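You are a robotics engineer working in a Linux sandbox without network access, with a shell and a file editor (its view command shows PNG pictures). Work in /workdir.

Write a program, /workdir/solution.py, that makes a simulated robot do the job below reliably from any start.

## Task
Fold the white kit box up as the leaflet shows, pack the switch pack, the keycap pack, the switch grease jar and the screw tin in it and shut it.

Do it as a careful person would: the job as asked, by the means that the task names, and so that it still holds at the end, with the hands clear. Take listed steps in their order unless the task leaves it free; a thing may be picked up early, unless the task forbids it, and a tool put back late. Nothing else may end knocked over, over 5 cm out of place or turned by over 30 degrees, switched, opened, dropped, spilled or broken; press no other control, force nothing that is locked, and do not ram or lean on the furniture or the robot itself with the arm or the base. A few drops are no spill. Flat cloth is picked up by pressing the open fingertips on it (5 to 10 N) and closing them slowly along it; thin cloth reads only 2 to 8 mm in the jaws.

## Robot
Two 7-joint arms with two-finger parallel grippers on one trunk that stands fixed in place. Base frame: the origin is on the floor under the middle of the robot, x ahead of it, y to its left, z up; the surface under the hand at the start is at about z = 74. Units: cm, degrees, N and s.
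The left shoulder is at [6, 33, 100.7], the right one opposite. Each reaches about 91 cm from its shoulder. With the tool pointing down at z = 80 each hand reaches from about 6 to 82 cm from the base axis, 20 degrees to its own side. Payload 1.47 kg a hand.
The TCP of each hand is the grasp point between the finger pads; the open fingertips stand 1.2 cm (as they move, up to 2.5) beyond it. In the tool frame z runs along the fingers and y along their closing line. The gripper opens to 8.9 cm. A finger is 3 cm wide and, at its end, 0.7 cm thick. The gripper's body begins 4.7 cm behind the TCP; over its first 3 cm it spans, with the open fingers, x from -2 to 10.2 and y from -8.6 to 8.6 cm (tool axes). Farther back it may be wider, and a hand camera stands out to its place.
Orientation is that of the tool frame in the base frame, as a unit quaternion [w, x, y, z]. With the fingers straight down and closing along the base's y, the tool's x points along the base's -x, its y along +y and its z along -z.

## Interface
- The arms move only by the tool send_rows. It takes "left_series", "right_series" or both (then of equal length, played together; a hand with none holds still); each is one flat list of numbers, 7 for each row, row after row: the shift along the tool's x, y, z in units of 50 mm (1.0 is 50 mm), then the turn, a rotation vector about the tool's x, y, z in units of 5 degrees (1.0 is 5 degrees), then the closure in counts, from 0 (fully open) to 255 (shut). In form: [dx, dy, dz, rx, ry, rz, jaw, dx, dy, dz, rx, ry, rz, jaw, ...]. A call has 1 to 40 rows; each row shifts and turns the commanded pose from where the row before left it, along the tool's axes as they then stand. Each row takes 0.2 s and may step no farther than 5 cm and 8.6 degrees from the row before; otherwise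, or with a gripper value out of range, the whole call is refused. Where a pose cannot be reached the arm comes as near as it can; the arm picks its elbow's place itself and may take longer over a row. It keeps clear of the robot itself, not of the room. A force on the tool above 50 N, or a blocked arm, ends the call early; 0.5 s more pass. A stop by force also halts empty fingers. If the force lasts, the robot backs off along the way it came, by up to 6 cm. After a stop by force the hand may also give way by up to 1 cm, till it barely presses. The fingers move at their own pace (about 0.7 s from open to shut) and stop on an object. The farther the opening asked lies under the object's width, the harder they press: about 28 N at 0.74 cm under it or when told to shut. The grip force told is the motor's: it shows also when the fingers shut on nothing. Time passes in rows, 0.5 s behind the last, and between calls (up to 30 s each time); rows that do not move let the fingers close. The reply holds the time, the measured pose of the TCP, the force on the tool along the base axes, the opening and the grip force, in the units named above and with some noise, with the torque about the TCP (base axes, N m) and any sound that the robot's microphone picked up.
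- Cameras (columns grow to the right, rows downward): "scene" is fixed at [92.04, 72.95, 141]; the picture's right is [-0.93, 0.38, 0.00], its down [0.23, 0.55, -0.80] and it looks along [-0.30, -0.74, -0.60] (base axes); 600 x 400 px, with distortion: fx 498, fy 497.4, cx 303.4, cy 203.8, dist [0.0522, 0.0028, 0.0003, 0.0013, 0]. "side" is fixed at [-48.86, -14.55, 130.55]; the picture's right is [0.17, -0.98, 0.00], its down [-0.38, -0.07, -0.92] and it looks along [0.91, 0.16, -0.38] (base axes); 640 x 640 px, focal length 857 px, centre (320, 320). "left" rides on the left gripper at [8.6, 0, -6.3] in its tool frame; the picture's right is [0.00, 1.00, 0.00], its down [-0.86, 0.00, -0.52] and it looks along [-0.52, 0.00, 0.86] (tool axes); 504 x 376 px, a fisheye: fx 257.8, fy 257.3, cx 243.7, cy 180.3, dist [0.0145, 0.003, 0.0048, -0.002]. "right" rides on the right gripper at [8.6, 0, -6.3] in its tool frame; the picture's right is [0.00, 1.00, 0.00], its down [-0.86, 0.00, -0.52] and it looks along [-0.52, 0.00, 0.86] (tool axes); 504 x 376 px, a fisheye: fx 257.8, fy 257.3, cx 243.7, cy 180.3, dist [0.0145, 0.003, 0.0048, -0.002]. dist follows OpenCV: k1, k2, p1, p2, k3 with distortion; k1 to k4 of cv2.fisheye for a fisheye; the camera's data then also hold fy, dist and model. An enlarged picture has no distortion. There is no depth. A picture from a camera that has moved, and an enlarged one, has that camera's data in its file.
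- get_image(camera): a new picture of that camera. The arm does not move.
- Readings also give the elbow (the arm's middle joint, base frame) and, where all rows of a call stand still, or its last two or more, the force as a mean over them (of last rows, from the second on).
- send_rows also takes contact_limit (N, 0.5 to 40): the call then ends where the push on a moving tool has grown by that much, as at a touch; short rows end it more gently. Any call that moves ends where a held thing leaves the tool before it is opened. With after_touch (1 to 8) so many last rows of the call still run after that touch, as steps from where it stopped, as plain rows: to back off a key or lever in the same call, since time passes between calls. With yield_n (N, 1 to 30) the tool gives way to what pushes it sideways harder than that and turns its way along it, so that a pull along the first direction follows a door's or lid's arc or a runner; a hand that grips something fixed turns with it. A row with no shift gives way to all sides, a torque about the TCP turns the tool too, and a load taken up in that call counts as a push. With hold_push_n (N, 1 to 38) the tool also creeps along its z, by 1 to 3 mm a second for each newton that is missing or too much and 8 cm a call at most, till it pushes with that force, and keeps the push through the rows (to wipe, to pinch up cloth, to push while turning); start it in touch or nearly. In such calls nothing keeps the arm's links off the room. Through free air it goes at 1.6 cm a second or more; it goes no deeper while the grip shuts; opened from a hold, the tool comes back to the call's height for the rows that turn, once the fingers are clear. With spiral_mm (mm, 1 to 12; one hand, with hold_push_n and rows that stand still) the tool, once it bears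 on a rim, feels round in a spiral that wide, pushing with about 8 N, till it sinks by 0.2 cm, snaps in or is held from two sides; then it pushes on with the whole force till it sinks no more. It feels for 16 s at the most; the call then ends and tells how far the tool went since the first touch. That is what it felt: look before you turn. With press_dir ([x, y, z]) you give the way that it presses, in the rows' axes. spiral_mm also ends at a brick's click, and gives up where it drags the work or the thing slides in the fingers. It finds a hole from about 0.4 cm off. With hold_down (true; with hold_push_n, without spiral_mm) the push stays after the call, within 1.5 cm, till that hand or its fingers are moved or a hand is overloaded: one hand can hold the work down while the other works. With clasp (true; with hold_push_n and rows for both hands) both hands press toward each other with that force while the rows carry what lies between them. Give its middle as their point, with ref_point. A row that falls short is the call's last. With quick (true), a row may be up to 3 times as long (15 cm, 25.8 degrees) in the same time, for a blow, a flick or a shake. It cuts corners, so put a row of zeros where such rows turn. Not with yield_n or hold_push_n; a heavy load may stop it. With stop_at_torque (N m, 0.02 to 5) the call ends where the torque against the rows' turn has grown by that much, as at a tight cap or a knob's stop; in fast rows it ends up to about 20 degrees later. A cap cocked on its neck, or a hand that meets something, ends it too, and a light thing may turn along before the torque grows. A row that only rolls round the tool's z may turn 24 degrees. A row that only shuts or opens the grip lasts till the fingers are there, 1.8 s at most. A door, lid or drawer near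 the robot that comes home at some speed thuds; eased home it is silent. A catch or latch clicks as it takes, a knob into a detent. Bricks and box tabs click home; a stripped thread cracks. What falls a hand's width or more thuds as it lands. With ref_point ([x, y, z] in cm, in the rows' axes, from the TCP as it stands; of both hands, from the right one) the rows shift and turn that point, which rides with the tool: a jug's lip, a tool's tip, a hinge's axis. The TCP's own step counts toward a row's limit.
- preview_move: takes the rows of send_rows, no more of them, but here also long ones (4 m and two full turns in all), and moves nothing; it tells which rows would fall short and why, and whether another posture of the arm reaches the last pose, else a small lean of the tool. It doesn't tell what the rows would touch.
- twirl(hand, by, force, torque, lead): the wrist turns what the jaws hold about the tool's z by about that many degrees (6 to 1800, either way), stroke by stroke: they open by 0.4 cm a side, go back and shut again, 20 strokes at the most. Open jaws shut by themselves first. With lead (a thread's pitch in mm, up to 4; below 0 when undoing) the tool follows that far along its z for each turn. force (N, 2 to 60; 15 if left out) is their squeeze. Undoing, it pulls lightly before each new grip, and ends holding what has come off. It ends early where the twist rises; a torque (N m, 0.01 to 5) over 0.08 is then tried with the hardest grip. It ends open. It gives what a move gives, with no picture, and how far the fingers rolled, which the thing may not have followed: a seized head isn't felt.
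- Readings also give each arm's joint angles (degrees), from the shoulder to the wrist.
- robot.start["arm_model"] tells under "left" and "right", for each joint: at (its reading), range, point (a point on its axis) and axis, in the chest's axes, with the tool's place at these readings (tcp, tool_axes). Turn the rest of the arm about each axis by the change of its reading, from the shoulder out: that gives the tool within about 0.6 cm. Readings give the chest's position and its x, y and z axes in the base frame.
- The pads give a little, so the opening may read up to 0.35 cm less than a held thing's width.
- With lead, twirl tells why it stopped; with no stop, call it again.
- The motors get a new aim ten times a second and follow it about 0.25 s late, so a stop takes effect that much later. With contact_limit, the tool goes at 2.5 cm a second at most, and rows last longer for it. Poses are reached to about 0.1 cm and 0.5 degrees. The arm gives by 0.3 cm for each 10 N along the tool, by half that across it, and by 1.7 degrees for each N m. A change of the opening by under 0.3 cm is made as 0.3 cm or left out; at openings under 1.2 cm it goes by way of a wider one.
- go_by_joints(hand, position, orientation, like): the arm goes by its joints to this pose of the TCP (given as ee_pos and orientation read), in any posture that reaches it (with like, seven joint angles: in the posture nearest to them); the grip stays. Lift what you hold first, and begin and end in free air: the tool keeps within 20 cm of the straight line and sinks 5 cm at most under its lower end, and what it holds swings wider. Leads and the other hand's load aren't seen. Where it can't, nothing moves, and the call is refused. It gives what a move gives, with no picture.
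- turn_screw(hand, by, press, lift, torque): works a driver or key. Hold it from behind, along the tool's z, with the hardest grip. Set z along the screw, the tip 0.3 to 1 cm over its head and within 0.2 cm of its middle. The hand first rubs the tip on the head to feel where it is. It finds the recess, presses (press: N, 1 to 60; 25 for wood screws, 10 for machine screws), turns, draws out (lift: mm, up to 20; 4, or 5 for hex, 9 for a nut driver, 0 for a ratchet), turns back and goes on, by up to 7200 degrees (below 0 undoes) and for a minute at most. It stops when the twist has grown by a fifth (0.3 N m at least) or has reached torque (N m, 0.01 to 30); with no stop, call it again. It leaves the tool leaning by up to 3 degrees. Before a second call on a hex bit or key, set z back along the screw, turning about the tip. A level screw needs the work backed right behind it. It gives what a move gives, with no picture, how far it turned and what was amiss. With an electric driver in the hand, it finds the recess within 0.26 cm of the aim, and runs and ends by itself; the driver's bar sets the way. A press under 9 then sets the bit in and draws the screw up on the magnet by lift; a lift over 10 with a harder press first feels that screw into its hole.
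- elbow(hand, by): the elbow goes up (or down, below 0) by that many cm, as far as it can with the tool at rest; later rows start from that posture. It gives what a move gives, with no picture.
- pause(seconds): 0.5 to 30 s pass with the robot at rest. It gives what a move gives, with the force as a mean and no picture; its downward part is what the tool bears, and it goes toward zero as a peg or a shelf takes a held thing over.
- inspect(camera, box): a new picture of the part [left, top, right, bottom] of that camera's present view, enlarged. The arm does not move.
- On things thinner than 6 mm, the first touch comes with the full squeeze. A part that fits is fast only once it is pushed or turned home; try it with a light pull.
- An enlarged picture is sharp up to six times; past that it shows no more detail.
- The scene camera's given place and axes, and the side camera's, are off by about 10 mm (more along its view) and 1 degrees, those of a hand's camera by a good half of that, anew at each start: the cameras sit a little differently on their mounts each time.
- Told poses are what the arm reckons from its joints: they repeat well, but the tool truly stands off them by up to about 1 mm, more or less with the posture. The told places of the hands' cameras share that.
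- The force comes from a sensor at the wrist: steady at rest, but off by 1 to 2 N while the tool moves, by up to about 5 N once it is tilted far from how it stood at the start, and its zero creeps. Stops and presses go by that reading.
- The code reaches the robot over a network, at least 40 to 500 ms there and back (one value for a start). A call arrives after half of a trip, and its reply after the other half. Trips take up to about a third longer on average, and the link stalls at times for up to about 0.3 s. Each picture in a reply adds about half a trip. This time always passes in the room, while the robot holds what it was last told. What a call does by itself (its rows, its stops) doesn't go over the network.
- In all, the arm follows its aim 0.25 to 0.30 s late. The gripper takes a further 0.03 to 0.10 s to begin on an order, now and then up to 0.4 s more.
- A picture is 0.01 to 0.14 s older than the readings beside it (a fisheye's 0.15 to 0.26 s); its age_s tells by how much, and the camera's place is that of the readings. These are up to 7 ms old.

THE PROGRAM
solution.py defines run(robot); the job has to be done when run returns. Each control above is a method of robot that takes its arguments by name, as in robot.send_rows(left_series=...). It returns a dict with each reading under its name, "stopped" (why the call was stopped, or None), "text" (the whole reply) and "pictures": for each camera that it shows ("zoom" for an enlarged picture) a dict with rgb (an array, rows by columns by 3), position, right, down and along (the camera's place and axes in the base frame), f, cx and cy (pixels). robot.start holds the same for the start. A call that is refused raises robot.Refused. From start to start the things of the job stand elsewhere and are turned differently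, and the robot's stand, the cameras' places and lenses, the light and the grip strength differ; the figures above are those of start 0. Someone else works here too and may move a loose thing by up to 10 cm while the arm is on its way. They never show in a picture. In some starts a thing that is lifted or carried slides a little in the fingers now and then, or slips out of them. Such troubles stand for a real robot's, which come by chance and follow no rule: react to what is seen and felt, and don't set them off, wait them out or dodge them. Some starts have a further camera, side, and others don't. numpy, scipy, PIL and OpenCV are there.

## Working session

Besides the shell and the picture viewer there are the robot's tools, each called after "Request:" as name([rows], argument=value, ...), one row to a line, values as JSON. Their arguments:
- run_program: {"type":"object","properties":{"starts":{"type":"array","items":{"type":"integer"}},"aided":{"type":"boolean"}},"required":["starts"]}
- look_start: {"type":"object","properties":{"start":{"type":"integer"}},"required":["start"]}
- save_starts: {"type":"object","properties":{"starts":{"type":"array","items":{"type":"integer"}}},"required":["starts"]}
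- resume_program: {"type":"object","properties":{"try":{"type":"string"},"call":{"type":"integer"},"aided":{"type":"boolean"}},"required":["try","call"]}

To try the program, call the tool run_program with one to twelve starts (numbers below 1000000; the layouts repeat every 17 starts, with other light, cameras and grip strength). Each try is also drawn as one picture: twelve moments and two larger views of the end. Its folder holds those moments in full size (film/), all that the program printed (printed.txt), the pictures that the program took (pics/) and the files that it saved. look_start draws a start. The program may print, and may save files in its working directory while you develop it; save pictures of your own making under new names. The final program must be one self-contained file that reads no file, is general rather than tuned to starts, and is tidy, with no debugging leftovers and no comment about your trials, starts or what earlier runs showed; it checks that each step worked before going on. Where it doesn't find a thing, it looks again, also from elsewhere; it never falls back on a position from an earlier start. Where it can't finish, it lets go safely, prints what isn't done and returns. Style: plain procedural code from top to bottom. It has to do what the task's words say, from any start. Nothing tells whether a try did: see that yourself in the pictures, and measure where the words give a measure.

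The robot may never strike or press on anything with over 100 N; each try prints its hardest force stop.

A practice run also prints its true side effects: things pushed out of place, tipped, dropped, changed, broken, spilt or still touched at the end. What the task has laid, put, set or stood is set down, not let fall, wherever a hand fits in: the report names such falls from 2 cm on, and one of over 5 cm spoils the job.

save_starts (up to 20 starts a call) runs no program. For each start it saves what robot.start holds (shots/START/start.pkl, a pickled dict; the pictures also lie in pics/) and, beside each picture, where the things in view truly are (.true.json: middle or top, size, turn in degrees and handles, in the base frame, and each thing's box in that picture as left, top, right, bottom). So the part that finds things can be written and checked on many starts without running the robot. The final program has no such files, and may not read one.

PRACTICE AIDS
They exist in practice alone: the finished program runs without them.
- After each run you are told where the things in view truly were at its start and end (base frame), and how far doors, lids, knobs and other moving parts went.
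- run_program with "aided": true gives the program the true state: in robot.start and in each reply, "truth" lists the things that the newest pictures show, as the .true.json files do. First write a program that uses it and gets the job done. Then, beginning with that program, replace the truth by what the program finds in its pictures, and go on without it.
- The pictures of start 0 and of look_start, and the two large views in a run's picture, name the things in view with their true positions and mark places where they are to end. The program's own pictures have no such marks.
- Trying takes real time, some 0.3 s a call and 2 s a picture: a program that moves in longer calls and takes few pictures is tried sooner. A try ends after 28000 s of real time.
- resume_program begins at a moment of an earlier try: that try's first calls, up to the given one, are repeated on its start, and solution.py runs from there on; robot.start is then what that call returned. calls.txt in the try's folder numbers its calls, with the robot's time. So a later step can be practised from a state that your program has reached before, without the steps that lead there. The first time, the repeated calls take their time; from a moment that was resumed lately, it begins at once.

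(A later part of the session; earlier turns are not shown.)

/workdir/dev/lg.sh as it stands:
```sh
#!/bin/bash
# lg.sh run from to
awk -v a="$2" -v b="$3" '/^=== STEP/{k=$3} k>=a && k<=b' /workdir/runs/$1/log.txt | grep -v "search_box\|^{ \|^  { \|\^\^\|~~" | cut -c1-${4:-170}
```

```bash
cd /workdir; cat /tmp/d.py; dev/lg.sh 060_start6 1 1 200 | head -90
```

```text
_sp=spot_thing
def spot_thing(p,n):
    f=_sp(p,n); t=_T.get(n,{})
    say('spot',_N['calls'],n,None if f is None else f,'' if f is None or not t else f"e {f[:2]-t['centre'][:2]} yaw {(f[2]-t['yaw']+90)%180-90:.0f}",t.get('centre'),t.get('tilt')); return f
_cg=choose_grip
def choose_grip(*a):
    g=_cg(*a); say('grip',g); return g
STEPS=['set_out','fold_right_side','fold_left_side_and_ears','fold_front','press_left_ear','fold_wings_and_flap','fold_back_wall','pack_things','shut_lid']
TRACE=dict(hold=0,crease=0,prise=2,overbend=0,fold_ear=0,roll_front_wall=2,lock_front_wall=2,raise_lid=2,bring_box=0,calibrate_left=0,discover_box=0,swing_lid_shut=2,unfold_arm=0,take=1,stow=1,set_down=1,pack=0,free_spot=0,is_shut=0)
=== STEP 1 fold_right_side call 18 t 29.1
  fit 20 [[52, 36]] [  41.41   -9.15 -145.65] err(0.06,-0.10,-0.4)
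  } unfold_arm left ->  call 24 t 43.7 
  bear left tip [-4.64  0.12  0.58] F [ 1.21  1.59 24.9 ] q [26.9, 31.8, 14.8, 111.6, 11.9, 34.8, 63.1]
  fit 29 [[52, 37]] [  41.41   -9.16 -145.59] err(0.06,-0.11,-0.4)
} hold left 28 ->  call 29 t 54.0 
    . 30 r 40 tip [17.89  4.89 16.64] F [ 0.   0.  -0.2] w 0.0 
    . 31 r 23 tip [17.13 -0.11  0.87] F [-0.14 -0.03 -0.2 ] w 0.0 
    . 32 r 5 tip [16.99  0.02 19.53] F [0.14 0.03 0.1 ] w 0.0 
    { unfold_arm right call 32 t 71.0
    } unfold_arm right ->  call 33 t 77.3 
    . 34 r 12 tip [17.   -0.06  0.91] F [-0.03 -0.22  0.1 ] w 0.0 
    . 35 r 1 tip [16.92  0.02  0.94] F [-0.14 -0.03  0.2 ] w 0.0 
    . 36 r 11 tip [16.85 -0.01  0.03] F [ 0.03 -0.14 -0.2 ] w 0.0 
    . 37 r 2 tip [17.02  0.    0.  ] F [-1.47 -0.2   2.4 ] w 0.0 
    >> 38 ['stopped in row 6 (right hand): the force on the tool passed its limit at 50 N (the readings are from after the stop); the commanded pose is now the measured one']
    . 38 r 8 tip [16.5  -0.02  0.  ] F [-0.17  0.11  0.5 ] w 0.0 
  fit 44 [[52, 36]] [  41.41   -9.12 -145.63] err(0.08,-0.08,-0.4)
  bear left tip [-4.56  0.01  0.59] F [ 0.91  1.68 24.9 ] q [27.1, 31.6, 14.5, 111.8, 12.6, 34.9, 62.6]
  fit 49 [[52, 36]] [  41.43   -9.12 -145.66] err(0.10,-0.09,-0.3)
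} hold left 28 ->  call 49 t 107.4 
    . 50 r 17 tip [16.98 -0.03  0.98] F [ 0.08 -0.06  0.2 ] w 0.0 
    . 51 r 5 tip [17.1  -0.01 19.54] F [-0.03  0.14 -0.2 ] w 0.0 
    { unfold_arm right call 51 t 113.6
    } unfold_arm right ->  call 52 t 114.6 
    . 53 r 12 tip [16.92  0.03  0.89] F [-0.06 -0.08  0.  ] w 0.0 
    . 54 r 11 tip [16.93 -0.    0.02] F [0.14 0.03 0.  ] w 0.0 
    . 55 r 2 tip [16.92 -0.02  0.01] F [0.39 0.22 2.4 ] w 0.0 
    >> 56 ['stopped in row 5 (right hand): the force on the tool passed its limit at 50 N (the readings are from after the stop); the commanded pose is now the measured one']
    . 56 r 8 tip [16.5  -0.02  0.03] F [ 0.22 -0.03  0.  ] w 0.0 
  fit 62 [[51, 36]] [  41.43   -9.13 -145.69] err(0.09,-0.10,-0.3)
  bear left tip [-4.61  0.1   0.57] F [ 0.49  1.96 25.1 ] q [27.7, 31.7, 14.0, 111.5, 12.5, 35.0, 62.7]
  fit 68 [[52, 36]] [  41.43   -9.13 -145.63] err(0.09,-0.10,-0.4)
} hold left 28 ->  call 68 t 143.9 
    . 69 r 17 tip [16.95 -0.16  0.96] F [-0.14 -0.03  0.4 ] w 0.0 
    . 70 r 5 tip [16.95 -0.1  19.59] F [-0.11  0.2  -0.3 ] w 0.0 
    { unfold_arm right call 70 t 150.1
    } unfold_arm right ->  call 71 t 151.1 
    . 72 r 12 tip [17.01  0.03  0.84] F [ 0.03 -0.14 -0.1 ] w 0.0 
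    . 73 r 11 tip [16.93  0.02  0.  ] F [ 0.58 -0.03  0.5 ] w 0.0 
    . 74 r 2 tip [16.96 -0.03  0.  ] F [-0.12  1.42  2.2 ] w 0.0 
    >> 75 ['stopped in row 5 (right hand): the force on the tool passed its limit at 50 N (the readings are from after the stop); the commanded pose is now the measured one']
    . 75 r 9 tip [16.59 -0.03  0.  ] F [ 0.41 -0.28  0.7 ] w 0.0 
  fit 81 [[53, 36]] [  41.41   -9.13 -145.58] err(0.07,-0.09,-0.4)
  bear left tip [-4.56 -0.05  0.57] F [ 0.73  1.07 25.5 ] q [27.8, 31.3, 13.8, 112.2, 13.2, 34.5, 62.1]
  fit 86 [[50, 36]] [  41.4    -9.14 -145.61] err(0.07,-0.09,-0.4)
} hold left 28 ->  call 86 t 179.4 
    . 87 r 17 tip [16.95 -0.24  1.01] F [-0.28 -0.05 -0.4 ] w 0.0 
    . 88 r 5 tip [17.06 -0.18 19.49] F [-0.25 -0.19 -0.5 ] w 0.0 
    { unfold_arm right call 88 t 185.6
    } unfold_arm right ->  call 89 t 186.6 
    . 90 r 12 tip [16.93 -0.08  0.83] F [ 0.14  0.03 -0.3 ] w 0.0 
    . 91 r 1 tip [16.92 -0.01  0.93] F [ 0.09  0.3  -0.3 ] w 0.0 
    . 92 r 11 tip [16.94 -0.   -0.01] F [-0.03  0.14  0.2 ] w 0.0 
    . 93 r 2 tip [16.92  0.02  0.  ] F [-2.09 -0.39  2.5 ] w 0.0 
    . 94 r 9 tip [16.46  0.01  0.04] F [12.1   0.68  3.4 ] w 0.0 
    . 95 r 17 tip [14.74  0.03  3.77] F [9.07 0.33 5.7 ] w 0.0 rs=51
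    . 96 r 5 tip [17.22  0.05  1.86] F [-0.16  0.11 -0.3 ] w 0.0 rs=22
  } prise right 3 -> True call 96 t 202.7 rs=22
  } overbend right ->  call 99 t 212.1 rbe=-1 rs=73 rfe=-1
  angle 102 73 | rbe=-1 rs=72 rfe=-1
} crease right right side 3 -> True call 102 t 214.6 rbe=-1 rs=72 rfe=-1
  fit 109 [[26, 34]] [  41.44   -9.07 -145.7 ] err(0.14,-0.05,-0.3)
  fit 122 [[25, 34]] [  37.16  -11.48 -136.63] err(0.06,-0.02,-0.4)
} bring_box  ->  call 122 t 253.4 rbe=-1 rs=73 rfe=-1
```

```bash
cd /workdir; ls runs/060_start6 | grep -v "^p[0-9]" ; sed -n 28,42p runs/060_start6/calls.txt | cut -c1-900; cat runs/060_start6/printed.txt
```

```text
calls.txt
film
film.png
log.txt
pics
printed.txt
solution.py
state1.pkl
state2.pkl
state3.pkl
state4.pkl
state5.pkl
state6.pkl
state7.pkl
state8.pkl
28 54.0 s send_rows
29 54.2 s get_image
30 63.1 s send_rows
31 68.4 s send_rows
32 71.0 s send_rows
33 77.3 s go_by_joints
34 80.5 s send_rows
35 81.4 s send_rows
36 83.7 s send_rows
37 84.8 s send_rows
38 86.5 s send_rows
39 89.9 s send_rows
40 93.7 s send_rows
41 94.6 s send_rows
42 96.3 s send_rows
At the right side: the right hand ran into something.
At the right side: the right hand ran into something.
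At the right side: the right hand ran into something.
```

```bash
cd /workdir; for r in 060_start4 060_start1 060_start13; do echo $r; dev/lg.sh $r 1 1 200 | head -24; done
```

```text
060_start4
=== STEP 1 fold_right_side call 25 t 42.3
  fit 27 [[66, 39]] [  44.66  -11.11 -137.81] err(-0.03,0.02,-0.2)
  } unfold_arm left ->  call 31 t 57.1 
  bear left tip [-4.67  0.11  0.59] F [ 1.03  2.03 23.7 ] q [26.2, 35.5, 15.3, 106.0, 9.7, 34.6, 72.0]
  fit 36 [[66, 39]] [  44.65  -11.1  -137.79] err(-0.04,0.03,-0.2)
} hold left 28 ->  call 36 t 67.3 
    . 37 r 17 tip [16.99 -0.09  0.91] F [0.05 0.36 0.4 ] w 0.0 
    . 38 r 5 tip [17.08  0.03 19.57] F [ 0.01 -0.14  0.3 ] w 0.0 
    { unfold_arm right call 38 t 73.8
    } unfold_arm right ->  call 39 t 74.9 
    . 40 r 12 tip [16.95  0.    0.87] F [0.06 0.22 0.6 ] w 0.0 
    . 41 r 11 tip [16.87 -0.01  0.05] F [-0.01  0.14  0.4 ] w 0.0 
    . 42 r 2 tip [16.95  0.01  0.04] F [-0.6  -0.67  5.2 ] w 0.0 
    . 43 r 8 tip [16.44  0.02  0.07] F [9.34 0.03 3.9 ] w 0.0 
    . 44 r 17 tip [14.78  0.01  3.78] F [ 8.39 -0.72  5.  ] w 0.0 rs=47
    . 45 r 5 tip [17.16  0.    1.82] F [0.13 0.15 0.4 ] w 0.0 rs=19
  } prise right 0 -> True call 45 t 89.8 rs=19
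  } overbend right ->  call 48 t 99.4 rbe=-1 rs=73 rfe=-1
  angle 51 73 | rbe=-1 rs=72 rfe=-1
} crease right right side 0 -> True call 51 t 102.0 rbe=-1 rs=72 rfe=-1
  fit 58 [[30, 34]] [  44.7   -11.09 -137.91] err(0.01,0.00,-0.1)
  fit 71 [[30, 34]] [  34.9    -7.54 -130.87] err(-0.02,-0.03,-0.1)
} bring_box  ->  call 71 t 142.9 rbe=-1 rs=73 rfe=-1
060_start1
=== STEP 1 fold_right_side call 20 t 29.2
  fit 22 [[56, 37]] [  57.16  -13.87 -135.26] err(-0.08,-0.02,0.3)
  } unfold_arm left ->  call 26 t 43.2 
  bear left tip [-4.57  0.13  0.53] F [-0.15  1.84 22.8 ] q [28.2, 56.1, 9.9, 68.2, 8.1, 51.8, 72.3]
  fit 31 [[59, 38]] [  57.15  -13.86 -135.22] err(-0.07,-0.01,0.2)
} hold left 28 ->  call 31 t 52.9 
    . 32 r 17 tip [16.97 -0.08  0.9 ] F [-0.07  0.07  0.2 ] w 0.0 
    . 33 r 1 tip [16.89 -0.08  0.94] F [ 0.07 -0.07  0.  ] w 0.0 
    . 34 r 11 tip [16.92 -0.03  0.02] F [0.  0.  0.2] w 0.0 
    . 35 r 2 tip [16.92  0.03  0.01] F [-0.21 -0.92  3.1 ] w 0.0 
    . 36 r 8 tip [16.39  0.04  0.01] F [9.69 0.12 2.6 ] w 0.0 
    . 37 r 17 tip [14.64  0.03  3.78] F [ 9.41 -0.17  6.5 ] w 0.0 rs=52
    . 38 r 5 tip [17.1   0.11  1.82] F [ 0.07 -0.07  0.  ] w 0.0 rs=22
  } prise right 0 -> True call 38 t 68.7 rs=22
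  } overbend right ->  call 41 t 77.6 rfe=-1 rs=72 rbe=-1
  angle 44 72 | rfe=-1 rs=72 rbe=-1
} crease right right side 0 -> True call 44 t 80.6 rfe=-1 rs=72 rbe=-1
  fit 50 [[23, 32]] [  57.19  -13.79 -135.29] err(0.00,0.01,0.3)
  fit 63 [[24, 33]] [  48.55  -13.75 -129.33] err(0.07,-0.01,0.3)
} bring_box  ->  call 63 t 117.2 rfe=-1 rs=72 rbe=-1
060_start13
=== STEP 1 fold_right_side call 20 t 28.9
  fit 23 [[56, 37]] [ 43.22 -17.71 -79.67] err(0.17,-0.16,-0.3)
  } unfold_arm left ->  call 28 t 47.1 
  bear left tip [-4.51  0.03  0.73] F [ 2.29  0.29 23.7 ] q [51.5, 29.9, 0.2, 118.0, 5.4, 15.5, 146.2]
  fit 34 [[56, 38]] [ 43.24 -17.7  -79.67] err(0.18,-0.17,-0.3)
} hold left 28 ->  call 34 t 57.8 
    . 35 r 17 tip [16.96 -0.03  0.84] F [0.  0.  0.2] w 0.0 
    . 36 r 11 tip [16.93 -0.02  0.04] F [-0.04 -0.2   0.3 ] w 0.0 
    . 37 r 2 tip [16.94  0.01  0.04] F [-0.06 -0.9   3.9 ] w 0.0 
    . 38 r 8 tip [16.6  -0.03  0.04] F [13.76 -0.88  3.1 ] w 0.0 
    . 39 r 17 tip [14.81 -0.03  3.79] F [10.33 -1.88  7.4 ] w 0.0 rs=51
    . 40 r 5 tip [17.39 -0.01  1.82] F [0.12 0.08 0.1 ] w 0.0 rs=22
  } prise right 0 -> True call 40 t 73.1 rs=22
  } overbend right ->  call 43 t 82.2 rs=73 rfe=-1 rbe=-1
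  angle 46 73 | rs=73 rfe=-1 rbe=-1
} crease right right side 0 -> True call 46 t 85.3 rs=73 rfe=-1 rbe=-1
  fit 54 [[20, 33]] [ 43.21 -17.62 -79.74] err(0.16,-0.14,-0.3)
  fit 66 [[25, 33]] [  40.29  -15.   -124.09] err(0.19,-0.10,0.1)
} bring_box  ->  call 66 t 127.9 rs=73 rfe=-1 rbe=-1
```

```bash
cd /workdir; for r in 060_start1 060_start13 060_start4 060_start6; do echo $r; dev/lg.sh $r 3 3 200 | head -36; done
```

```text
060_start1
=== STEP 3 fold_front call 144 t 271.4
  fit 149 [[22, 33], [14, 20]] [  48.36  -13.89 -128.81] err(-0.09,-0.02,-0.2)
} bring_box  ->  call 149 t 276.4 rfe=-1 rs=71 rbe=69 lfe=70 ls=72 lbe=74
  fit 153 [[25, 34], [14, 18]] [  48.39  -13.87 -128.94] err(-0.06,-0.04,-0.1)
  bear right tip [-0.02  3.97  0.95] F [-1.6  -1.68 30.2 ] q [12.6, 34.1, -3.5, 104.2, 27.0, 64.3, 31.1]
  fit 158 [[13, 18]] [  48.33  -13.96 -128.5 ] err(-0.17,-0.04,-0.5)
} hold right 30 ->  call 158 t 288.6 rfe=-1 rs=71 rbe=69 lfe=70 ls=72 lbe=74
  angle 165 72 | rfe=71 rs=72 rbe=69 lfe=70 ls=72 lbe=74
  angle 165 68 | rfe=71 rs=72 rbe=69 lfe=70 ls=72 lbe=74
} fold_ear left right front ear 0 -> True call 165 t 303.8 rfe=71 rs=72 rbe=69 lfe=70 ls=72 lbe=74
  . 166 l 14 tip [ -2.03 -17.49  -0.58] F [0.31 0.25 0.7 ] w 0.0 rfe=71 rs=72 rbe=69 lfe=70 ls=72 lbe=74
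  . 167 l 9 tip [ -2.   -16.75  -0.58] F [0.08 0.06 0.6 ] w 0.0 rfe=71 rs=72 rbe=69 lfe=70 ls=72 lbe=74
  . 168 l 40 tip [-2.01 -2.93  6.12] F [ 0.25  0.33 13.1 ] w 0.0 rfe=123 rs=72 fw=97 wt=51 rbe=69 iw=14 lfe=122 ls=74 lbe=74
  . 169 l 1 tip [-2.02 -2.92  6.07] F [ 0.25  0.97 12.5 ] w 0.0 rfe=123 rs=72 fw=97 wt=53 rbe=69 iw=14 lfe=123 ls=75 lbe=74
  . 170 l 11 tip [-2.05 -5.51  6.02] F [0.33 2.45 9.5 ] w 4.65 rfe=123 rs=72 fw=96 wt=57 rbe=69 iw=13 lfe=123 ls=76 lbe=74
  . 171 l 4 tip [-2.05 -4.68  4.55] F [0.11 2.41 8.2 ] w 4.65 rfe=113 rs=72 fw=88 wt=64 rbe=69 iw=12 lfe=113 ls=76 lbe=74
  . 172 l 3 tip [-2.02 -4.63  3.45] F [ 0.32 -1.03  6.8 ] w 4.2 rfe=111 rs=72 fw=93 wt=56 rbe=69 iw=7 lfe=111 ls=77 lbe=74
  . 173 l 5 tip [-1.99 -4.82  3.13] F [-1.13 -9.27 20.3 ] w 3.39 rfe=131 rs=72 fw=97 wt=55 rbe=69 iw=6 lfe=122 ls=74 lbe=74
  . 174 l 4 tip [-2.   -4.98  3.04] F [-1.76 -4.51 22.2 ] w 3.11 rfe=132 rs=72 fw=97 wt=56 rbe=69 iw=7 lfe=125 ls=73 lbe=74
  . 175 l 4 tip [-1.96 -5.06  3.  ] F [-0.91  0.17 21.6 ] w 3.11 rfe=124 rs=72 fw=96 wt=59 rbe=69 iw=5 lfe=124 ls=74 lbe=74
} roll_front_wall  -> True call 175 t 328.7 rfe=124 rs=72 fw=96 wt=59 rbe=69 iw=5 lfe=124 ls=74 lbe=74
  . 176 l 2 tip [-1.98 -5.    3.02] F [ 0.   -6.68  3.8 ] w 3.11 rfe=127 rs=72 fw=97 wt=59 rbe=69 iw=6 lfe=125 ls=74 lbe=74
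  . 177 l 3 tip [-2.05 -4.92  3.24] F [-1.   -6.72  4.5 ] w 3.11 rfe=129 rs=72 fw=97 wt=55 rbe=69 iw=8 lfe=124 ls=73 lbe=74
  . 178 l 5 tip [-1.85 -4.85  3.45] F [ 0.84 -6.77  6.6 ] w 3.11 rfe=134 rs=72 fw=99 wt=52 rbe=69 iw=7 lfe=126 ls=71 lbe=74
  . 179 l 5 tip [-2.04 -4.76  3.54] F [-1.   -6.08  8.2 ] w 3.11 rfe=137 rs=72 fw=100 wt=50 rbe=69 iw=6 lfe=127 ls=69 lbe=74
  . 180 l 5 tip [-1.85 -4.72  3.59] F [ 1.23 -5.18  7.7 ] w 3.11 rfe=139 rs=72 fw=101 wt=48 rbe=69 iw=6 lfe=128 ls=68 lbe=74
  . 181 l 5 tip [-2.07 -4.67  3.6 ] F [-0.81 -4.25  7.6 ] w 3.11 rfe=137 rs=72 fw=101 wt=48 rbe=69 iw=6 lfe=128 ls=67 lbe=74
  . 182 l 5 tip [-1.86 -4.71  3.54] F [ 0.93 -4.65  7.2 ] w 3.11 rfe=135 rs=72 fw=101 wt=49 rbe=69 iw=6 lfe=129 ls=68 lbe=74
  . 183 l 5 tip [-2.06 -4.7   3.55] F [-1.27 -4.63  7.9 ] w 3.11 rfe=133 rs=72 fw=101 wt=48 rbe=69 iw=6 lfe=128 ls=68 lbe=74
  . 184 l 5 tip [-1.84 -4.7   3.55] F [ 1.42 -3.99  7.  ] w 3.11 rfe=132 rs=72 fw=101 wt=49 rbe=69 iw=6 lfe=128 ls=68 lbe=74
  . 185 l 5 tip [-2.05 -4.71  3.53] F [-1.6  -4.38  7.5 ] w 3.11 rfe=131 rs=72 fw=101 wt=49 rbe=69 iw=5 lfe=129 ls=68 lbe=74
  . 186 l 5 tip [-1.87 -4.7   3.54] F [ 1.31 -3.7   7.1 ] w 3.11 rfe=129 rs=72 fw=101 wt=49 rbe=69 iw=6 lfe=129 ls=68 lbe=74
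  . 187 l 5 tip [-2.12 -4.69  3.56] F [-1.87 -4.21  7.3 ] w 3.11 rfe=129 rs=72 fw=101 wt=48 rbe=69 iw=6 lfe=129 ls=68 lbe=74
  . 188 l 5 tip [-1.87 -4.7   3.56] F [ 1.63 -3.44  6.9 ] w 3.11 rfe=128 rs=72 fw=101 wt=48 rbe=69 iw=6 lfe=128 ls=67 lbe=74
  . 189 l 5 tip [-2.09 -4.68  3.56] F [-1.67 -4.3   6.9 ] w 3.11 rfe=129 rs=72 fw=101 wt=48 rbe=69 iw=6 lfe=129 ls=67 lbe=74
  . 190 l 5 tip [-1.85 -4.68  3.6 ] F [ 1.74 -3.74  6.9 ] w 3.11 rfe=128 rs=72 fw=101 wt=48 rbe=69 iw=5 lfe=128 ls=67 lbe=74
060_start13
=== STEP 3 fold_front call 145 t 283.4
  fit 151 [[20, 32], [20, 20]] [  40.03  -15.16 -123.72] err(0.05,0.00,-0.3)
} bring_box  ->  call 151 t 289.8 rs=72 rfe=-1 rbe=68 ls=72 lfe=73 lbe=74
  fit 155 [[19, 32], [20, 21]] [  40.03  -15.17 -123.7 ] err(0.04,-0.00,-0.3)
  bear right tip [-0.01  3.99  0.99] F [-0.72 -1.44 30.1 ] q [4.9, 23.0, 6.8, 122.6, 21.6, 57.1, 29.7]
  fit 161 [[20, 17]] [  39.99  -15.16 -123.69] err(0.03,0.03,-0.3)
} hold right 30 ->  call 161 t 303.5 rs=72 rfe=-1 rbe=68 ls=72 lfe=73 lbe=74
  angle 168 0 | rs=71 rfe=51 rbe=68 ls=72 lfe=73 lbe=74
  angle 168 60 | rs=71 rfe=51 rbe=68 ls=72 lfe=73 lbe=74
} fold_ear left right front ear 0 -> True call 168 t 318.8 rs=71 rfe=51 rbe=68 ls=72 lfe=73 lbe=74
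  . 169 l 14 tip [ -2.07 -17.59  -0.6 ] F [ 0.44 -0.3  -0.2 ] w 0.0 rs=71 rfe=51 rbe=68 ls=72 lfe=73 lbe=74
  . 170 l 1 tip [ -1.95 -17.5   -0.69] F [ 0.28 -0.42 -0.3 ] w 0.0 rs=71 rfe=51 rbe=68 ls=72 lfe=73 lbe=74
  . 171 l 9 tip [ -1.96 -16.33  -0.64] F [ 0.47 -0.53 -0.5 ] w 0.0 rs=71 rfe=51 rbe=68 ls=72 lfe=73 lbe=74
  . 172 l 40 tip [-2.23 -2.72  6.16] F [-1.69  2.   11.  ] w 0.0 fw=85 wt=66 rs=76 iw=15 rfe=51 rbe=68 ls=77 lfe=112 lbe=74
  . 173 l 1 tip [-2.22 -2.72  6.15] F [-1.69  2.   10.8 ] w 0.0 fw=85 wt=67 rs=76 iw=14 rfe=51 rbe=68 ls=77 lfe=112 lbe=74
  . 174 l 11 tip [-2.18 -5.41  5.98] F [-1.58  1.47  8.  ] w 4.64 fw=82 wt=75 rs=80 iw=12 rfe=51 rbe=68 ls=80 lfe=110 lbe=74
  . 175 l 4 tip [-2.09 -4.86  4.82] F [-2.16 -3.25 14.2 ] w 4.67 fw=72 wt=89 rs=86 iw=10 rfe=95 rbe=68 ls=86 lfe=98 lbe=74
  . 176 l 3 tip [-2.17 -4.08  4.6 ] F [-3.77 -3.   22.4 ] w 4.23 fw=91 wt=87 rs=91 iw=9 rfe=94 rbe=68 ls=92 lfe=116 lbe=74
  . 177 l 5 tip [-2.15 -3.73  4.28] F [-4.41  0.3  30.4 ] w 4.23 fw=90 wt=87 rs=89 iw=10 rfe=90 rbe=68 ls=92 lfe=116 lbe=74
  . 178 l 4 tip [-2.14 -3.74  4.24] F [-4.88  6.24 32.9 ] w 4.23 fw=90 wt=87 rs=89 iw=10 rfe=90 rbe=68 ls=92 lfe=115 lbe=74
  . 179 l 4 tip [-2.16 -3.8   4.27] F [-4.3   9.87 32.  ] w 4.17 fw=90 wt=87 rs=89 iw=11 rfe=90 rbe=68 ls=92 lfe=114 lbe=74
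} roll_front_wall  -> True call 179 t 345.8 fw=90 wt=87 rs=89 iw=11 rfe=90 rbe=68 ls=92 lfe=114 lbe=74
  . 180 l 2 tip [-2.13 -4.26  4.9 ] F [ -4.27 -10.54  11.7 ] w 2.87 fw=90 wt=87 rs=89 iw=11 rfe=90 rbe=68 ls=92 lfe=114 lbe=74
  . 181 l 3 tip [-2.09 -4.44  5.15] F [-2.61 -1.5   8.6 ] w 2.16 fw=90 wt=88 rs=89 iw=11 rfe=90 rbe=68 ls=92 lfe=113 lbe=74
  . 182 l 5 tip [-1.96 -4.7   5.42] F [-0.78 -0.64 11.8 ] w 0.32 fw=90 wt=87 rs=89 iw=3 rfe=90 rbe=68 ls=89 lfe=104 lbe=74
  . 183 l 2 tip [-1.89 -5.71  5.21] F [ 0.75  0.14 11.6 ] w 0.0 fw=76 wt=93 rs=88 iw=4 rfe=88 rbe=68 ls=88 lfe=88 lbe=74
  . 184 l 2 tip [-1.88 -5.89  5.22] F [ 0.83 -0.53 11.4 ] w 0.0 fw=74 wt=93 rs=88 iw=4 rfe=88 rbe=68 ls=88 lfe=88 lbe=74
} lock_front_wall  -> False call 184 t 353.5 fw=74 wt=93 rs=88 iw=4 rfe=88 rbe=68 ls=88 lfe=88 lbe=74
  >> 185 ['stopped in row 2 (left hand): the held thing left the tool; the commanded pose is now the measured one']
  . 185 l 2 tip [-1.87 -6.24  5.72] F [-0.17 -1.55  2.1 ] w 0.0 fw=73 wt=73 rs=80 iw=4 rfe=86 rbe=68 ls=80 lfe=86 lbe=74
  . 186 l 1 tip [-1.88 -6.11  5.68] F [-0.03 -2.3   9.  ] w 0.0 fw=74 wt=73 rs=80 iw=4 rfe=87 rbe=68 ls=80 lfe=87 lbe=74
  . 187 l 2 tip [-1.88 -6.11  5.68] F [ 0.28 -1.86  8.  ] w 0.0 fw=74 wt=73 rs=80 iw=4 rfe=87 rbe=68 ls=80 lfe=87 lbe=74
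  . 188 l 2 tip [-1.88 -6.12  5.68] F [ 0.28 -1.86  7.9 ] w 0.0 fw=74 wt=73 rs=80 iw=4 rfe=87 rbe=68 ls=80 lfe=87 lbe=74
} lock_front_wall  -> False call 188 t 357.9 fw=74 wt=73 rs=80 iw=4 rfe=87 rbe=68 ls=80 lfe=87 lbe=74
  fit 197 [[22, 32], [14, 22]] [  40.48  -15.93 -119.27] err(0.10,-0.04,0.3)
  bear right tip [-0.02  4.05  1.01] F [-0.7  -0.39 29.4 ] q [3.5, 24.9, 8.0, 119.7, 18.4, 59.3, 27.7]
060_start4
=== STEP 3 fold_front call 151 t 313.3
  fit 157 [[26, 34], [14, 21]] [  34.83   -7.57 -131.21] err(0.04,-0.01,0.2)
} bring_box  ->  call 157 t 320.2 rbe=71 rs=72 lbe=72 rfe=-1 ls=74 lfe=74
  fit 161 [[27, 34], [14, 22]] [  34.81   -7.57 -131.15] err(0.03,0.01,0.2)
  bear right tip [0.06 3.93 1.06] F [-2.37 -1.54 29.  ] q [24.3, 16.5, -2.3, 133.3, 36.7, 50.0, 34.0]
  fit 166 [[14, 22]] [  34.88   -7.69 -131.07] err(-0.02,-0.12,0.1)
} hold right 30 ->  call 166 t 334.2 rbe=71 rs=72 lbe=72 rfe=-1 ls=74 lfe=74
  angle 172 0 | rbe=71 rs=73 lbe=72 rfe=72 ls=74 lfe=74
  angle 172 76 | rbe=71 rs=73 lbe=72 rfe=72 ls=74 lfe=74
} fold_ear left right front ear 0 -> True call 172 t 349.6 rbe=71 rs=73 lbe=72 rfe=72 ls=74 lfe=74
  . 173 l 14 tip [ -2.03 -17.55  -0.39] F [-0.04 -0.56 -0.2 ] w 0.0 rbe=71 rs=73 lbe=72 rfe=72 ls=74 lfe=74
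  >> 174 ['left hand out of reach, approached as far as the arm can: row 1 (row 1: joint 7 at its end (1 is at the shoulder); short by 0.5 cm and 1.0 degrees)']
  . 174 l 1 tip [ -2.05 -17.55  -0.38] F [-0.04 -0.56 -0.2 ] w 0.0 rbe=71 rs=73 lbe=72 rfe=72 ls=74 lfe=74
  . 175 l 9 tip [ -2.04 -16.68  -0.67] F [-0.03 -0.42 -0.3 ] w 0.0 rbe=71 rs=73 lbe=72 rfe=72 ls=74 wt=-1 lfe=74
  . 176 l 40 tip [-1.97 -2.95  5.9 ] F [-0.85  2.04  9.1 ] w 0.0 rbe=71 rs=80 fw=91 lbe=72 rfe=116 ls=81 wt=64 lfe=114 iw=14
  . 177 l 1 tip [-1.97 -2.97  5.88] F [-0.72  1.89  8.8 ] w 0.0 rbe=71 rs=80 fw=91 lbe=72 rfe=116 ls=81 wt=65 lfe=114 iw=14
  . 178 l 11 tip [-1.99 -5.62  5.82] F [-0.29  0.94  6.2 ] w 4.69 rbe=71 rs=82 fw=88 lbe=72 rfe=113 ls=83 wt=72 lfe=110 iw=12
  . 179 l 4 tip [-1.96 -4.86  4.33] F [0.19 0.7  6.2 ] w 4.49 rbe=71 rs=91 fw=90 lbe=72 rfe=104 ls=91 wt=89 lfe=104 iw=12
  . 180 l 3 tip [-1.96 -4.53  3.59] F [-0.51 -0.18  9.2 ] w 4.05 rbe=71 rs=92 fw=88 lbe=72 rfe=93 ls=92 wt=96 lfe=94 iw=19
  . 181 l 5 tip [-1.91 -4.91  2.38] F [ 0.05 -1.42  6.  ] w 2.79 rbe=71 rs=90 fw=90 lbe=72 rfe=90 ls=90 wt=98 lfe=90 iw=45
  . 182 l 4 tip [-1.94 -5.27  1.98] F [-0.02 -0.28  6.9 ] w 2.09 rbe=71 rs=90 fw=89 lbe=72 rfe=90 ls=90 wt=96 lfe=90 iw=62
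  . 183 l 4 tip [-1.96 -5.34  2.  ] F [0.98 5.11 6.4 ] w 2.0 rbe=71 rs=90 fw=89 lbe=72 rfe=90 ls=90 wt=94 lfe=90 iw=66
} roll_front_wall  -> True call 183 t 379.2 rbe=71 rs=90 fw=89 lbe=72 rfe=90 ls=90 wt=94 lfe=90 iw=66
  . 184 l 2 tip [-1.96 -5.32  2.14] F [ 1.88  0.58 -2.5 ] w 2.0 bw=1 rbe=71 rs=90 fw=89 lbe=72 rfe=90 ls=90 wt=94 lfe=90 iw=67
  . 185 l 3 tip [-1.94 -5.33  2.25] F [ 1.49 -3.08 -0.3 ] w 2.0 bw=1 rbe=71 rs=90 fw=89 lbe=72 rfe=90 ls=90 wt=93 lfe=90 iw=67
  . 186 l 5 tip [-1.94 -5.43  2.33] F [ 0.53 -4.71  1.9 ] w 1.85 bw=1 rbe=71 rs=89 fw=89 lbe=72 rfe=90 ls=89 wt=89 lfe=90 iw=74
  . 187 l 5 tip [-1.97 -5.42  2.42] F [-0.47 -4.93  4.4 ] w 1.8 bw=1 rbe=71 rs=89 fw=89 lbe=72 rfe=90 ls=89 wt=87 lfe=90 iw=76
  . 188 l 5 tip [-1.95 -5.47  2.52] F [ 1.76 -5.5   6.1 ] w 1.76 bw=1 rbe=71 rs=89 fw=89 lbe=72 rfe=90 ls=89 wt=86 lfe=90 iw=78
  . 189 l 5 tip [-1.98 -5.44  2.5 ] F [-0.76 -8.1   8.6 ] w 1.72 bw=1 rbe=71 rs=89 fw=89 lbe=72 rfe=90 ls=89 wt=84 lfe=90 iw=80
  . 190 l 5 tip [-1.94 -5.52  2.59] F [ 1.04 -6.66  8.5 ] w 1.43 bw=1 rbe=71 rs=88 fw=90 lbe=72 rfe=90 ls=88 wt=74 lfe=90 iw=95
  . 191 l 5 tip [-1.96 -5.69  2.49] F [-1.51 -6.63  8.3 ] w 1.12 bw=1 rbe=71 rs=88 fw=90 lbe=72 rfe=90 ls=88 wt=69 lfe=90 iw=107
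  . 192 l 5 tip [-1.93 -5.8   2.39] F [ 2.87 -1.61  1.4 ] w 0.97 bw=1 rbe=71 rs=88 fw=90 lbe=72 rfe=90 ls=88 wt=71 lfe=90 iw=109
  . 193 l 2 tip [-1.96 -5.78  2.37] F [ 0.27 -1.22  3.6 ] w 0.92 bw=1 rbe=71 rs=88 fw=90 lbe=72 rfe=90 ls=88 wt=72 lfe=90 iw=109
  . 194 l 3 tip [-1.96 -5.78  2.36] F [ 1.12  0.85 13.3 ] w 0.92 bw=1 rbe=71 rs=88 fw=90 lbe=71 rfe=90 ls=88 wt=72 lfe=90 iw=109
  . 195 l 3 tip [-1.96 -5.78  2.35] F [-0.32  1.58 23.6 ] w 0.92 bw=1 rbe=71 rs=88 fw=90 lbe=71 rfe=90 ls=88 wt=72 lfe=90 iw=108
  . 196 l 3 tip [-1.95 -5.78  2.33] F [ 0.21  3.1  29.  ] w 0.97 bw=1 rbe=71 rs=88 fw=90 lbe=71 rfe=90 ls=88 wt=74 lfe=90 iw=106
060_start6
=== STEP 3 fold_front call 204 t 421.5
  fit 210 [[22, 34], [6, 15]] [  37.14  -11.47 -136.71] err(0.13,-0.07,-0.3)
} bring_box  ->  call 210 t 428.2 rbe=71 rs=72 lfe=72 lbe=70 ls=73 rfe=-1
  fit 214 [[27, 34], [5, 12]] [  37.16  -11.46 -136.75] err(0.14,-0.08,-0.3)
  bear right tip [0.08 3.94 0.96] F [-2.12 -2.54 30.  ] q [27.1, 16.9, -12.4, 133.1, 39.3, 52.3, 30.7]
  fit 219 [[14, 17]] [  37.03  -11.75 -136.4 ] err(-0.15,-0.20,-0.6)
} hold right 30 ->  call 219 t 441.7 rbe=71 rs=72 lfe=72 lbe=70 ls=73 rfe=-1
  angle 226 0 | rbe=71 rs=73 lfe=72 lbe=70 ls=73 rfe=71
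  angle 226 70 | rbe=71 rs=73 lfe=72 lbe=70 ls=73 rfe=71
} fold_ear left right front ear 0 -> True call 226 t 457.8 rbe=71 rs=73 lfe=72 lbe=70 ls=73 rfe=71
  . 227 l 14 tip [ -2.08 -17.43  -0.56] F [ 0.93 -0.47  0.2 ] w 0.0 rbe=71 rs=73 lfe=72 lbe=70 ls=73 rfe=71
  . 228 l 1 tip [ -2.03 -17.59  -0.65] F [ 0.72 -0.4   0.1 ] w 0.0 rbe=71 rs=73 lfe=72 lbe=70 ls=73 rfe=71
  . 229 l 9 tip [ -1.92 -16.74  -0.69] F [ 0.79 -0.33  0.1 ] w 0.0 rbe=71 rs=73 lfe=72 lbe=70 ls=73 wt=-1 rfe=71
  . 230 l 40 tip [-2.06 -3.04  6.14] F [-0.13 -2.62 13.  ] w 0.0 rbe=71 rs=75 lfe=121 lbe=70 fw=97 ls=75 wt=52 rfe=71 iw=14
  . 231 l 1 tip [-2.08 -3.02  6.06] F [ 0.19 -1.69 12.3 ] w 0.0 rbe=71 rs=75 lfe=122 lbe=70 fw=96 ls=76 wt=53 rfe=71 iw=14
  . 232 l 11 tip [-2.1  -5.68  5.79] F [0.49 0.09 5.7 ] w 4.75 rbe=71 rs=75 lfe=113 lbe=70 fw=92 ls=74 wt=55 rfe=113 iw=10
  . 233 l 4 tip [-2.05 -4.97  4.3 ] F [0.85 0.03 5.4 ] w 4.67 rbe=71 rs=75 lfe=106 lbe=70 fw=87 ls=76 wt=59 rfe=106 iw=10
  . 234 l 3 tip [-2.07 -4.72  3.43] F [ 0.13 -1.91  4.9 ] w 4.05 rbe=71 rs=75 lfe=109 lbe=70 fw=94 ls=77 wt=50 rfe=109 iw=7
  . 235 l 5 tip [-2.05 -4.75  3.17] F [-0.5  -6.95 20.4 ] w 3.97 rbe=71 rs=75 lfe=110 lbe=70 fw=94 ls=77 wt=52 rfe=110 iw=9
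  . 236 l 4 tip [-2.04 -5.26  2.52] F [ 0.82 -3.8  15.9 ] w 3.32 rbe=71 rs=75 lfe=111 lbe=70 fw=92 ls=82 wt=64 rfe=111 iw=13
  . 237 l 4 tip [-2.03 -5.32  2.52] F [ 0.86 -0.26 15.2 ] w 3.32 rbe=71 rs=75 lfe=110 lbe=70 fw=91 ls=82 wt=67 rfe=110 iw=11
} roll_front_wall  -> True call 237 t 487.4 rbe=71 rs=75 lfe=110 lbe=70 fw=91 ls=82 wt=67 rfe=110 iw=11
  . 238 l 2 tip [-2.05 -5.25  2.48] F [ 0.79 -9.53  3.7 ] w 3.32 rbe=71 rs=83 lfe=112 lbe=70 fw=92 ls=83 wt=67 rfe=112 iw=10
  . 239 l 3 tip [-2.11 -5.24  2.64] F [  0.11 -12.73   5.3 ] w 3.32 rbe=71 rs=83 lfe=111 lbe=70 fw=92 ls=83 wt=67 rfe=111 iw=10
  . 240 l 5 tip [-1.87 -5.22  2.69] F [  1.64 -12.12   5.4 ] w 3.27 rbe=71 rs=83 lfe=109 lbe=70 fw=92 ls=83 wt=66 rfe=109 iw=10
  . 241 l 5 tip [-2.16 -5.2   2.75] F [ -0.41 -12.11   6.5 ] w 3.27 rbe=71 rs=83 lfe=108 lbe=70 fw=92 ls=83 wt=66 rfe=108 iw=9
  . 242 l 5 tip [-1.87 -5.2   2.77] F [  2.67 -10.88   6.2 ] w 3.27 rbe=71 rs=83 lfe=107 lbe=70 fw=92 ls=83 wt=66 rfe=107 iw=10
  . 243 l 5 tip [-2.13 -5.19  2.79] F [ -0.18 -12.74   6.6 ] w 3.27 rbe=71 rs=83 lfe=106 lbe=70 fw=92 ls=83 wt=66 rfe=106 iw=10
  . 244 l 5 tip [-1.85 -5.2   2.8 ] F [  2.52 -10.61   6.3 ] w 3.27 rbe=71 rs=83 lfe=106 lbe=70 fw=92 ls=83 wt=65 rfe=106 iw=10
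  . 245 l 5 tip [-2.15 -5.19  2.83] F [ -0.19 -12.46   7.  ] w 3.24 rbe=71 rs=83 lfe=105 lbe=70 fw=92 ls=83 wt=65 rfe=105 iw=9
  . 246 l 5 tip [-1.86 -5.16  2.82] F [  2.8  -10.74   6.4 ] w 3.24 rbe=71 rs=83 lfe=105 lbe=70 fw=92 ls=83 wt=65 rfe=105 iw=10
  . 247 l 5 tip [-2.12 -5.15  2.86] F [ -1.21 -13.55   8.7 ] w 3.24 rbe=71 rs=83 lfe=105 lbe=70 fw=92 ls=83 wt=65 rfe=105 iw=9
  . 248 l 5 tip [-1.87 -5.14  2.84] F [  2.67 -10.88   6.5 ] w 3.24 rbe=71 rs=83 lfe=104 lbe=70 fw=92 ls=83 wt=65 rfe=104 iw=10
  . 249 l 5 tip [-2.11 -5.14  2.88] F [ -1.35 -13.55   8.4 ] w 3.24 rbe=71 rs=83 lfe=104 lbe=70 fw=92 ls=83 wt=65 rfe=104 iw=9
  . 250 l 5 tip [-1.84 -5.15  2.86] F [  3.85 -10.21   6.2 ] w 3.24 rbe=71 rs=83 lfe=104 lbe=70 fw=92 ls=83 wt=65 rfe=104 iw=10
  . 251 l 5 tip [-2.14 -5.12  2.89] F [ -0.87 -10.85   6.7 ] w 3.24 rbe=71 rs=83 lfe=104 lbe=70 fw=92 ls=83 wt=65 rfe=104 iw=9
```

```bash
cd /workdir; dev/lg.sh 060_start6 3 3 200 | sed -n 37,100p | sed 's/rbe=[0-9]* //;s/lbe=[0-9]* //'; ls runs | tail -40 | tr '\n' ' '
```

```text
  . 252 l 5 tip [-1.84 -5.12  2.85] F [  3.78 -10.28   6.3 ] w 3.24 rs=83 lfe=104 fw=92 ls=83 wt=65 rfe=104 iw=10
  . 253 l 2 tip [-2.04 -5.1   2.8 ] F [ 0.15 -9.62  6.7 ] w 3.24 rs=83 lfe=104 fw=92 ls=83 wt=65 rfe=104 iw=9
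  . 254 l 2 tip [-2.04 -5.1   2.8 ] F [ 0.51 -9.82  6.4 ] w 3.24 rs=83 lfe=104 fw=92 ls=83 wt=65 rfe=104 iw=9
} lock_front_wall  -> False call 254 t 514.9 rs=83 lfe=104 fw=92 ls=83 wt=65 rfe=104 iw=9
  . 255 l 2 tip [-2.05 -5.09  2.81] F [ 0.73 -7.69  2.6 ] w 3.24 rs=83 lfe=104 fw=92 ls=83 wt=65 rfe=104 iw=9
  . 256 l 3 tip [-2.1  -5.11  2.97] F [-0.38 -8.43  2.6 ] w 3.24 rs=83 lfe=103 fw=92 ls=83 wt=64 rfe=103 iw=9
  . 257 l 5 tip [-1.89 -5.09  2.99] F [ 2.29 -7.78  3.1 ] w 3.24 rs=84 lfe=102 fw=92 ls=84 wt=62 rfe=102 iw=10
  . 258 l 5 tip [-2.13 -5.1   3.08] F [-0.76 -9.72  5.  ] w 3.24 rs=84 lfe=101 fw=91 ls=84 wt=63 rfe=101 iw=9
  . 259 l 5 tip [-1.9  -5.09  3.06] F [ 2.01 -7.79  3.1 ] w 3.24 rs=84 lfe=101 fw=91 ls=84 wt=62 rfe=101 iw=11
  . 260 l 5 tip [-2.13 -5.09  3.11] F [-0.76 -9.86  5.  ] w 3.21 rs=84 lfe=101 fw=91 ls=84 wt=62 rfe=101 iw=10
  . 261 l 5 tip [-1.89 -5.09  3.07] F [ 1.45 -8.23  3.6 ] w 3.21 rs=84 lfe=100 fw=91 ls=84 wt=61 rfe=100 iw=11
  . 262 l 5 tip [-2.13 -5.06  3.13] F [ -0.73 -10.85   5.9 ] w 3.21 rs=84 lfe=100 fw=91 ls=84 wt=62 rfe=100 iw=10
  . 263 l 5 tip [-1.89 -5.08  3.09] F [ 2.12 -9.13  4.8 ] w 3.21 rs=84 lfe=100 fw=91 ls=84 wt=62 rfe=100 iw=10
  . 264 l 5 tip [-2.13 -5.05  3.12] F [-0.06 -9.69  4.8 ] w 3.21 rs=84 lfe=100 fw=91 ls=84 wt=62 rfe=100 iw=9
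  . 265 l 5 tip [-1.89 -5.05  3.08] F [ 2.18 -8.78  4.8 ] w 3.21 rs=84 lfe=99 fw=91 ls=84 wt=62 rfe=99 iw=10
  . 266 l 5 tip [-2.13 -5.05  3.16] F [ -0.44 -10.98   5.4 ] w 3.21 rs=84 lfe=99 fw=91 ls=84 wt=62 rfe=99 iw=8
  . 267 l 5 tip [-1.89 -5.05  3.1 ] F [ 2.83 -6.92  3.2 ] w 3.21 rs=84 lfe=99 fw=91 ls=84 wt=62 rfe=99 iw=10
  . 268 l 5 tip [-2.12 -5.04  3.16] F [-0.05 -9.83  4.5 ] w 3.16 rs=84 lfe=99 fw=91 ls=84 wt=62 rfe=99 iw=8
  . 269 l 5 tip [-1.94 -5.04  3.1 ] F [ 2.41 -7.21  3.8 ] w 3.16 rs=84 lfe=99 fw=91 ls=84 wt=62 rfe=99 iw=9
  . 270 l 2 tip [-2.08 -5.03  3.12] F [ 0.37 -7.49  5.2 ] w 3.16 rs=84 lfe=99 fw=91 ls=84 wt=62 rfe=99 iw=8
  . 271 l 2 tip [-2.07 -5.02  3.12] F [ 0.51 -7.34  5.  ] w 3.16 rs=84 lfe=99 fw=91 ls=84 wt=62 rfe=99 iw=8
} lock_front_wall  -> False call 271 t 542.4 rs=84 lfe=99 fw=91 ls=84 wt=62 rfe=99 iw=8
  fit 283 [[25, 33], [8, 13]] [  37.34  -11.79 -137.05] err(0.04,-0.16,0.1)
  bear right tip [-0.02  3.98  0.96] F [-3.06 -1.52 29.1 ] q [26.8, 17.0, -12.6, 133.0, 39.2, 52.4, 30.7]
  fit 289 [[13, 14]] [  37.21  -12.01 -136.81] err(-0.20,-0.24,-0.2)
} hold right 30 ->  call 289 t 573.1 rs=73 lfe=74 fw=52 ls=73 wt=37 rfe=75 iw=1
  . 290 l 16 tip [ -1.97 -17.43  -0.69] F [ 0.94 -0.6  -0.1 ] w 0.0 rs=73 lfe=74 fw=52 ls=73 wt=37 rfe=75 iw=1
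  . 291 l 1 tip [ -2.08 -17.49  -0.67] F [ 1.21 -0.31  0.  ] w 0.0 rs=73 lfe=74 fw=52 ls=73 wt=37 rfe=75 iw=1
  . 292 l 9 tip [ -2.08 -16.26  -0.65] F [ 0.73 -0.68  0.1 ] w 0.0 rs=73 lfe=74 fw=52 ls=73 wt=37 rfe=75 iw=1
  . 293 l 40 tip [-2.08 -2.89  5.81] F [0.01 1.63 8.5 ] w 0.0 rs=73 lfe=116 fw=89 ls=81 wt=70 rfe=115 iw=11
  . 294 l 1 tip [-2.08 -2.91  5.8 ] F [-0.13  1.62  8.4 ] w 0.0 rs=73 lfe=116 fw=89 ls=81 wt=71 rfe=115 iw=11
  . 295 l 11 tip [-2.08 -5.57  5.69] F [0.53 0.87 6.5 ] w 4.67 rs=84 lfe=111 fw=86 ls=84 wt=78 rfe=110 iw=11
  . 296 l 4 tip [-2.08 -4.8   4.33] F [0.33 0.79 7.4 ] w 4.35 rs=91 lfe=105 fw=90 ls=92 wt=90 rfe=102 iw=11
  . 297 l 3 tip [-2.09 -4.4   4.14] F [-0.65 -5.68 20.  ] w 4.13 rs=91 lfe=105 fw=90 ls=92 wt=89 rfe=102 iw=14
  . 298 l 5 tip [-2.12 -4.98  2.06] F [-0.08  0.21  2.6 ] w 2.89 rs=90 lfe=90 fw=90 ls=90 wt=98 rfe=90 iw=47
  . 299 l 4 tip [-2.11 -5.35  1.99] F [-1.31 -4.79 11.5 ] w 2.13 rs=90 lfe=90 fw=90 ls=90 wt=96 rfe=90 iw=61
  . 300 l 4 tip [-2.1  -5.43  1.99] F [-0.48 -0.51 10.7 ] w 2.05 rs=90 lfe=90 fw=89 ls=90 wt=96 rfe=90 iw=64
} roll_front_wall  -> True call 300 t 602.6 rs=90 lfe=90 fw=89 ls=90 wt=96 rfe=90 iw=64
  . 301 l 2 tip [-2.09 -5.44  2.01] F [-0.15 -5.74  3.6 ] w 2.05 rs=90 lfe=90 fw=89 ls=90 wt=95 rfe=90 iw=64
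  . 302 l 3 tip [-2.12 -5.41  2.17] F [-1.09 -7.19  4.5 ] w 2.05 rs=89 lfe=90 fw=90 ls=89 wt=92 rfe=90 iw=68
  . 303 l 5 tip [-2.08 -5.43  2.3 ] F [ 0.43 -8.05  7.4 ] w 1.97 rs=89 lfe=90 fw=90 ls=89 wt=89 rfe=90 iw=72
  . 304 l 5 tip [-2.11 -5.45  2.34] F [-0.29 -7.79  7.3 ] w 1.92 rs=89 lfe=90 fw=90 ls=89 wt=87 rfe=90 iw=74
  . 305 l 5 tip [-2.08 -5.46  2.35] F [-0.02 -7.36  8.9 ] w 1.89 rs=89 lfe=90 fw=90 ls=89 wt=86 rfe=90 iw=76
  . 306 l 5 tip [-2.08 -5.48  2.38] F [-0.75 -8.59  9.5 ] w 1.84 rs=89 lfe=90 fw=90 ls=89 wt=85 rfe=90 iw=78
  . 307 l 5 tip [-2.04 -5.49  2.42] F [ 0.19 -7.14  8.9 ] w 1.81 rs=89 lfe=90 fw=90 ls=89 wt=84 rfe=90 iw=79
  . 308 l 5 tip [-2.06 -5.47  2.41] F [-0.67 -8.94  9.6 ] w 1.81 rs=89 lfe=90 fw=90 ls=89 wt=82 rfe=90 iw=81
  . 309 l 5 tip [-2.04 -5.54  2.45] F [ 0.27 -7.63  9.5 ] w 1.59 rs=89 lfe=90 fw=90 ls=89 wt=76 rfe=90 iw=91
  . 310 l 5 tip [-2.07 -5.65  2.38] F [-0.36 -7.58  7.7 ] w 1.35 rs=88 lfe=90 fw=90 ls=88 wt=71 rfe=90 iw=100
  . 311 l 5 tip [-2.01 -5.78  2.28] F [ 1.34 -7.81  7.3 ] w 1.08 rs=88 lfe=90 fw=90 ls=88 wt=69 rfe=90 iw=108
  . 312 l 5 tip [-2.07 -5.85  2.13] F [-0.73 -5.19  3.5 ] w 0.92 rs=88 lfe=90 fw=90 ls=88 wt=72 rfe=90 iw=108
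  . 313 l 2 tip [-2.05 -5.86  2.14] F [ 1.84 -1.99  2.9 ] w 0.92 rs=88 lfe=90 fw=90 ls=88 wt=73 rfe=90 iw=107
  . 314 l 3 tip [-2.06 -5.86  2.14] F [ 0.58 -0.26 15.  ] w 0.92 rs=88 lfe=90 fw=90 ls=88 wt=73 rfe=90 iw=107
  . 315 l 3 tip [-2.05 -5.86  2.12] F [ 0.14  1.92 25.1 ] w 0.97 rs=88 lfe=90 fw=90 ls=88 wt=74 rfe=90 iw=106
  >> 316 ['heard: click, click']
  . 316 l 3 tip [-2.05 -5.89  2.02] F [-0.45  2.6  31.7 ] w 0.97 rs=89 lfe=90 fw=90 ls=89 wt=80 rfe=90 iw=100
  . 317 l 2 tip [-2.05 -5.9   2.01] F [ 2.24 -1.41  0.2 ] w 0.97 rs=89 lfe=90 fw=90 ls=89 wt=81 rfe=90 iw=100
} lock_front_wall  -> True call 317 t 629.4 rs=89 lfe=90 fw=90 ls=89 wt=81 rfe=90 iw=100
044_start1 044_start11 044_start13 044_start14 044_start15 044_start2 044_start6 044_start8 045_start7 046_start7 047_start7 048_start7 049_start15 049_start8 051_start7 052_start1 052_start13 052_start4 052_start7 053_start1 054_start4 054_start7 055_start1 055_start13 055_start4 055_start6 056_start6 057_start1 057_start13 057_start4 057_start6 058_start1 059_start1 059_start13 059_start15 059_start4 060_start1 060_start13 060_start4 060_start6 
```

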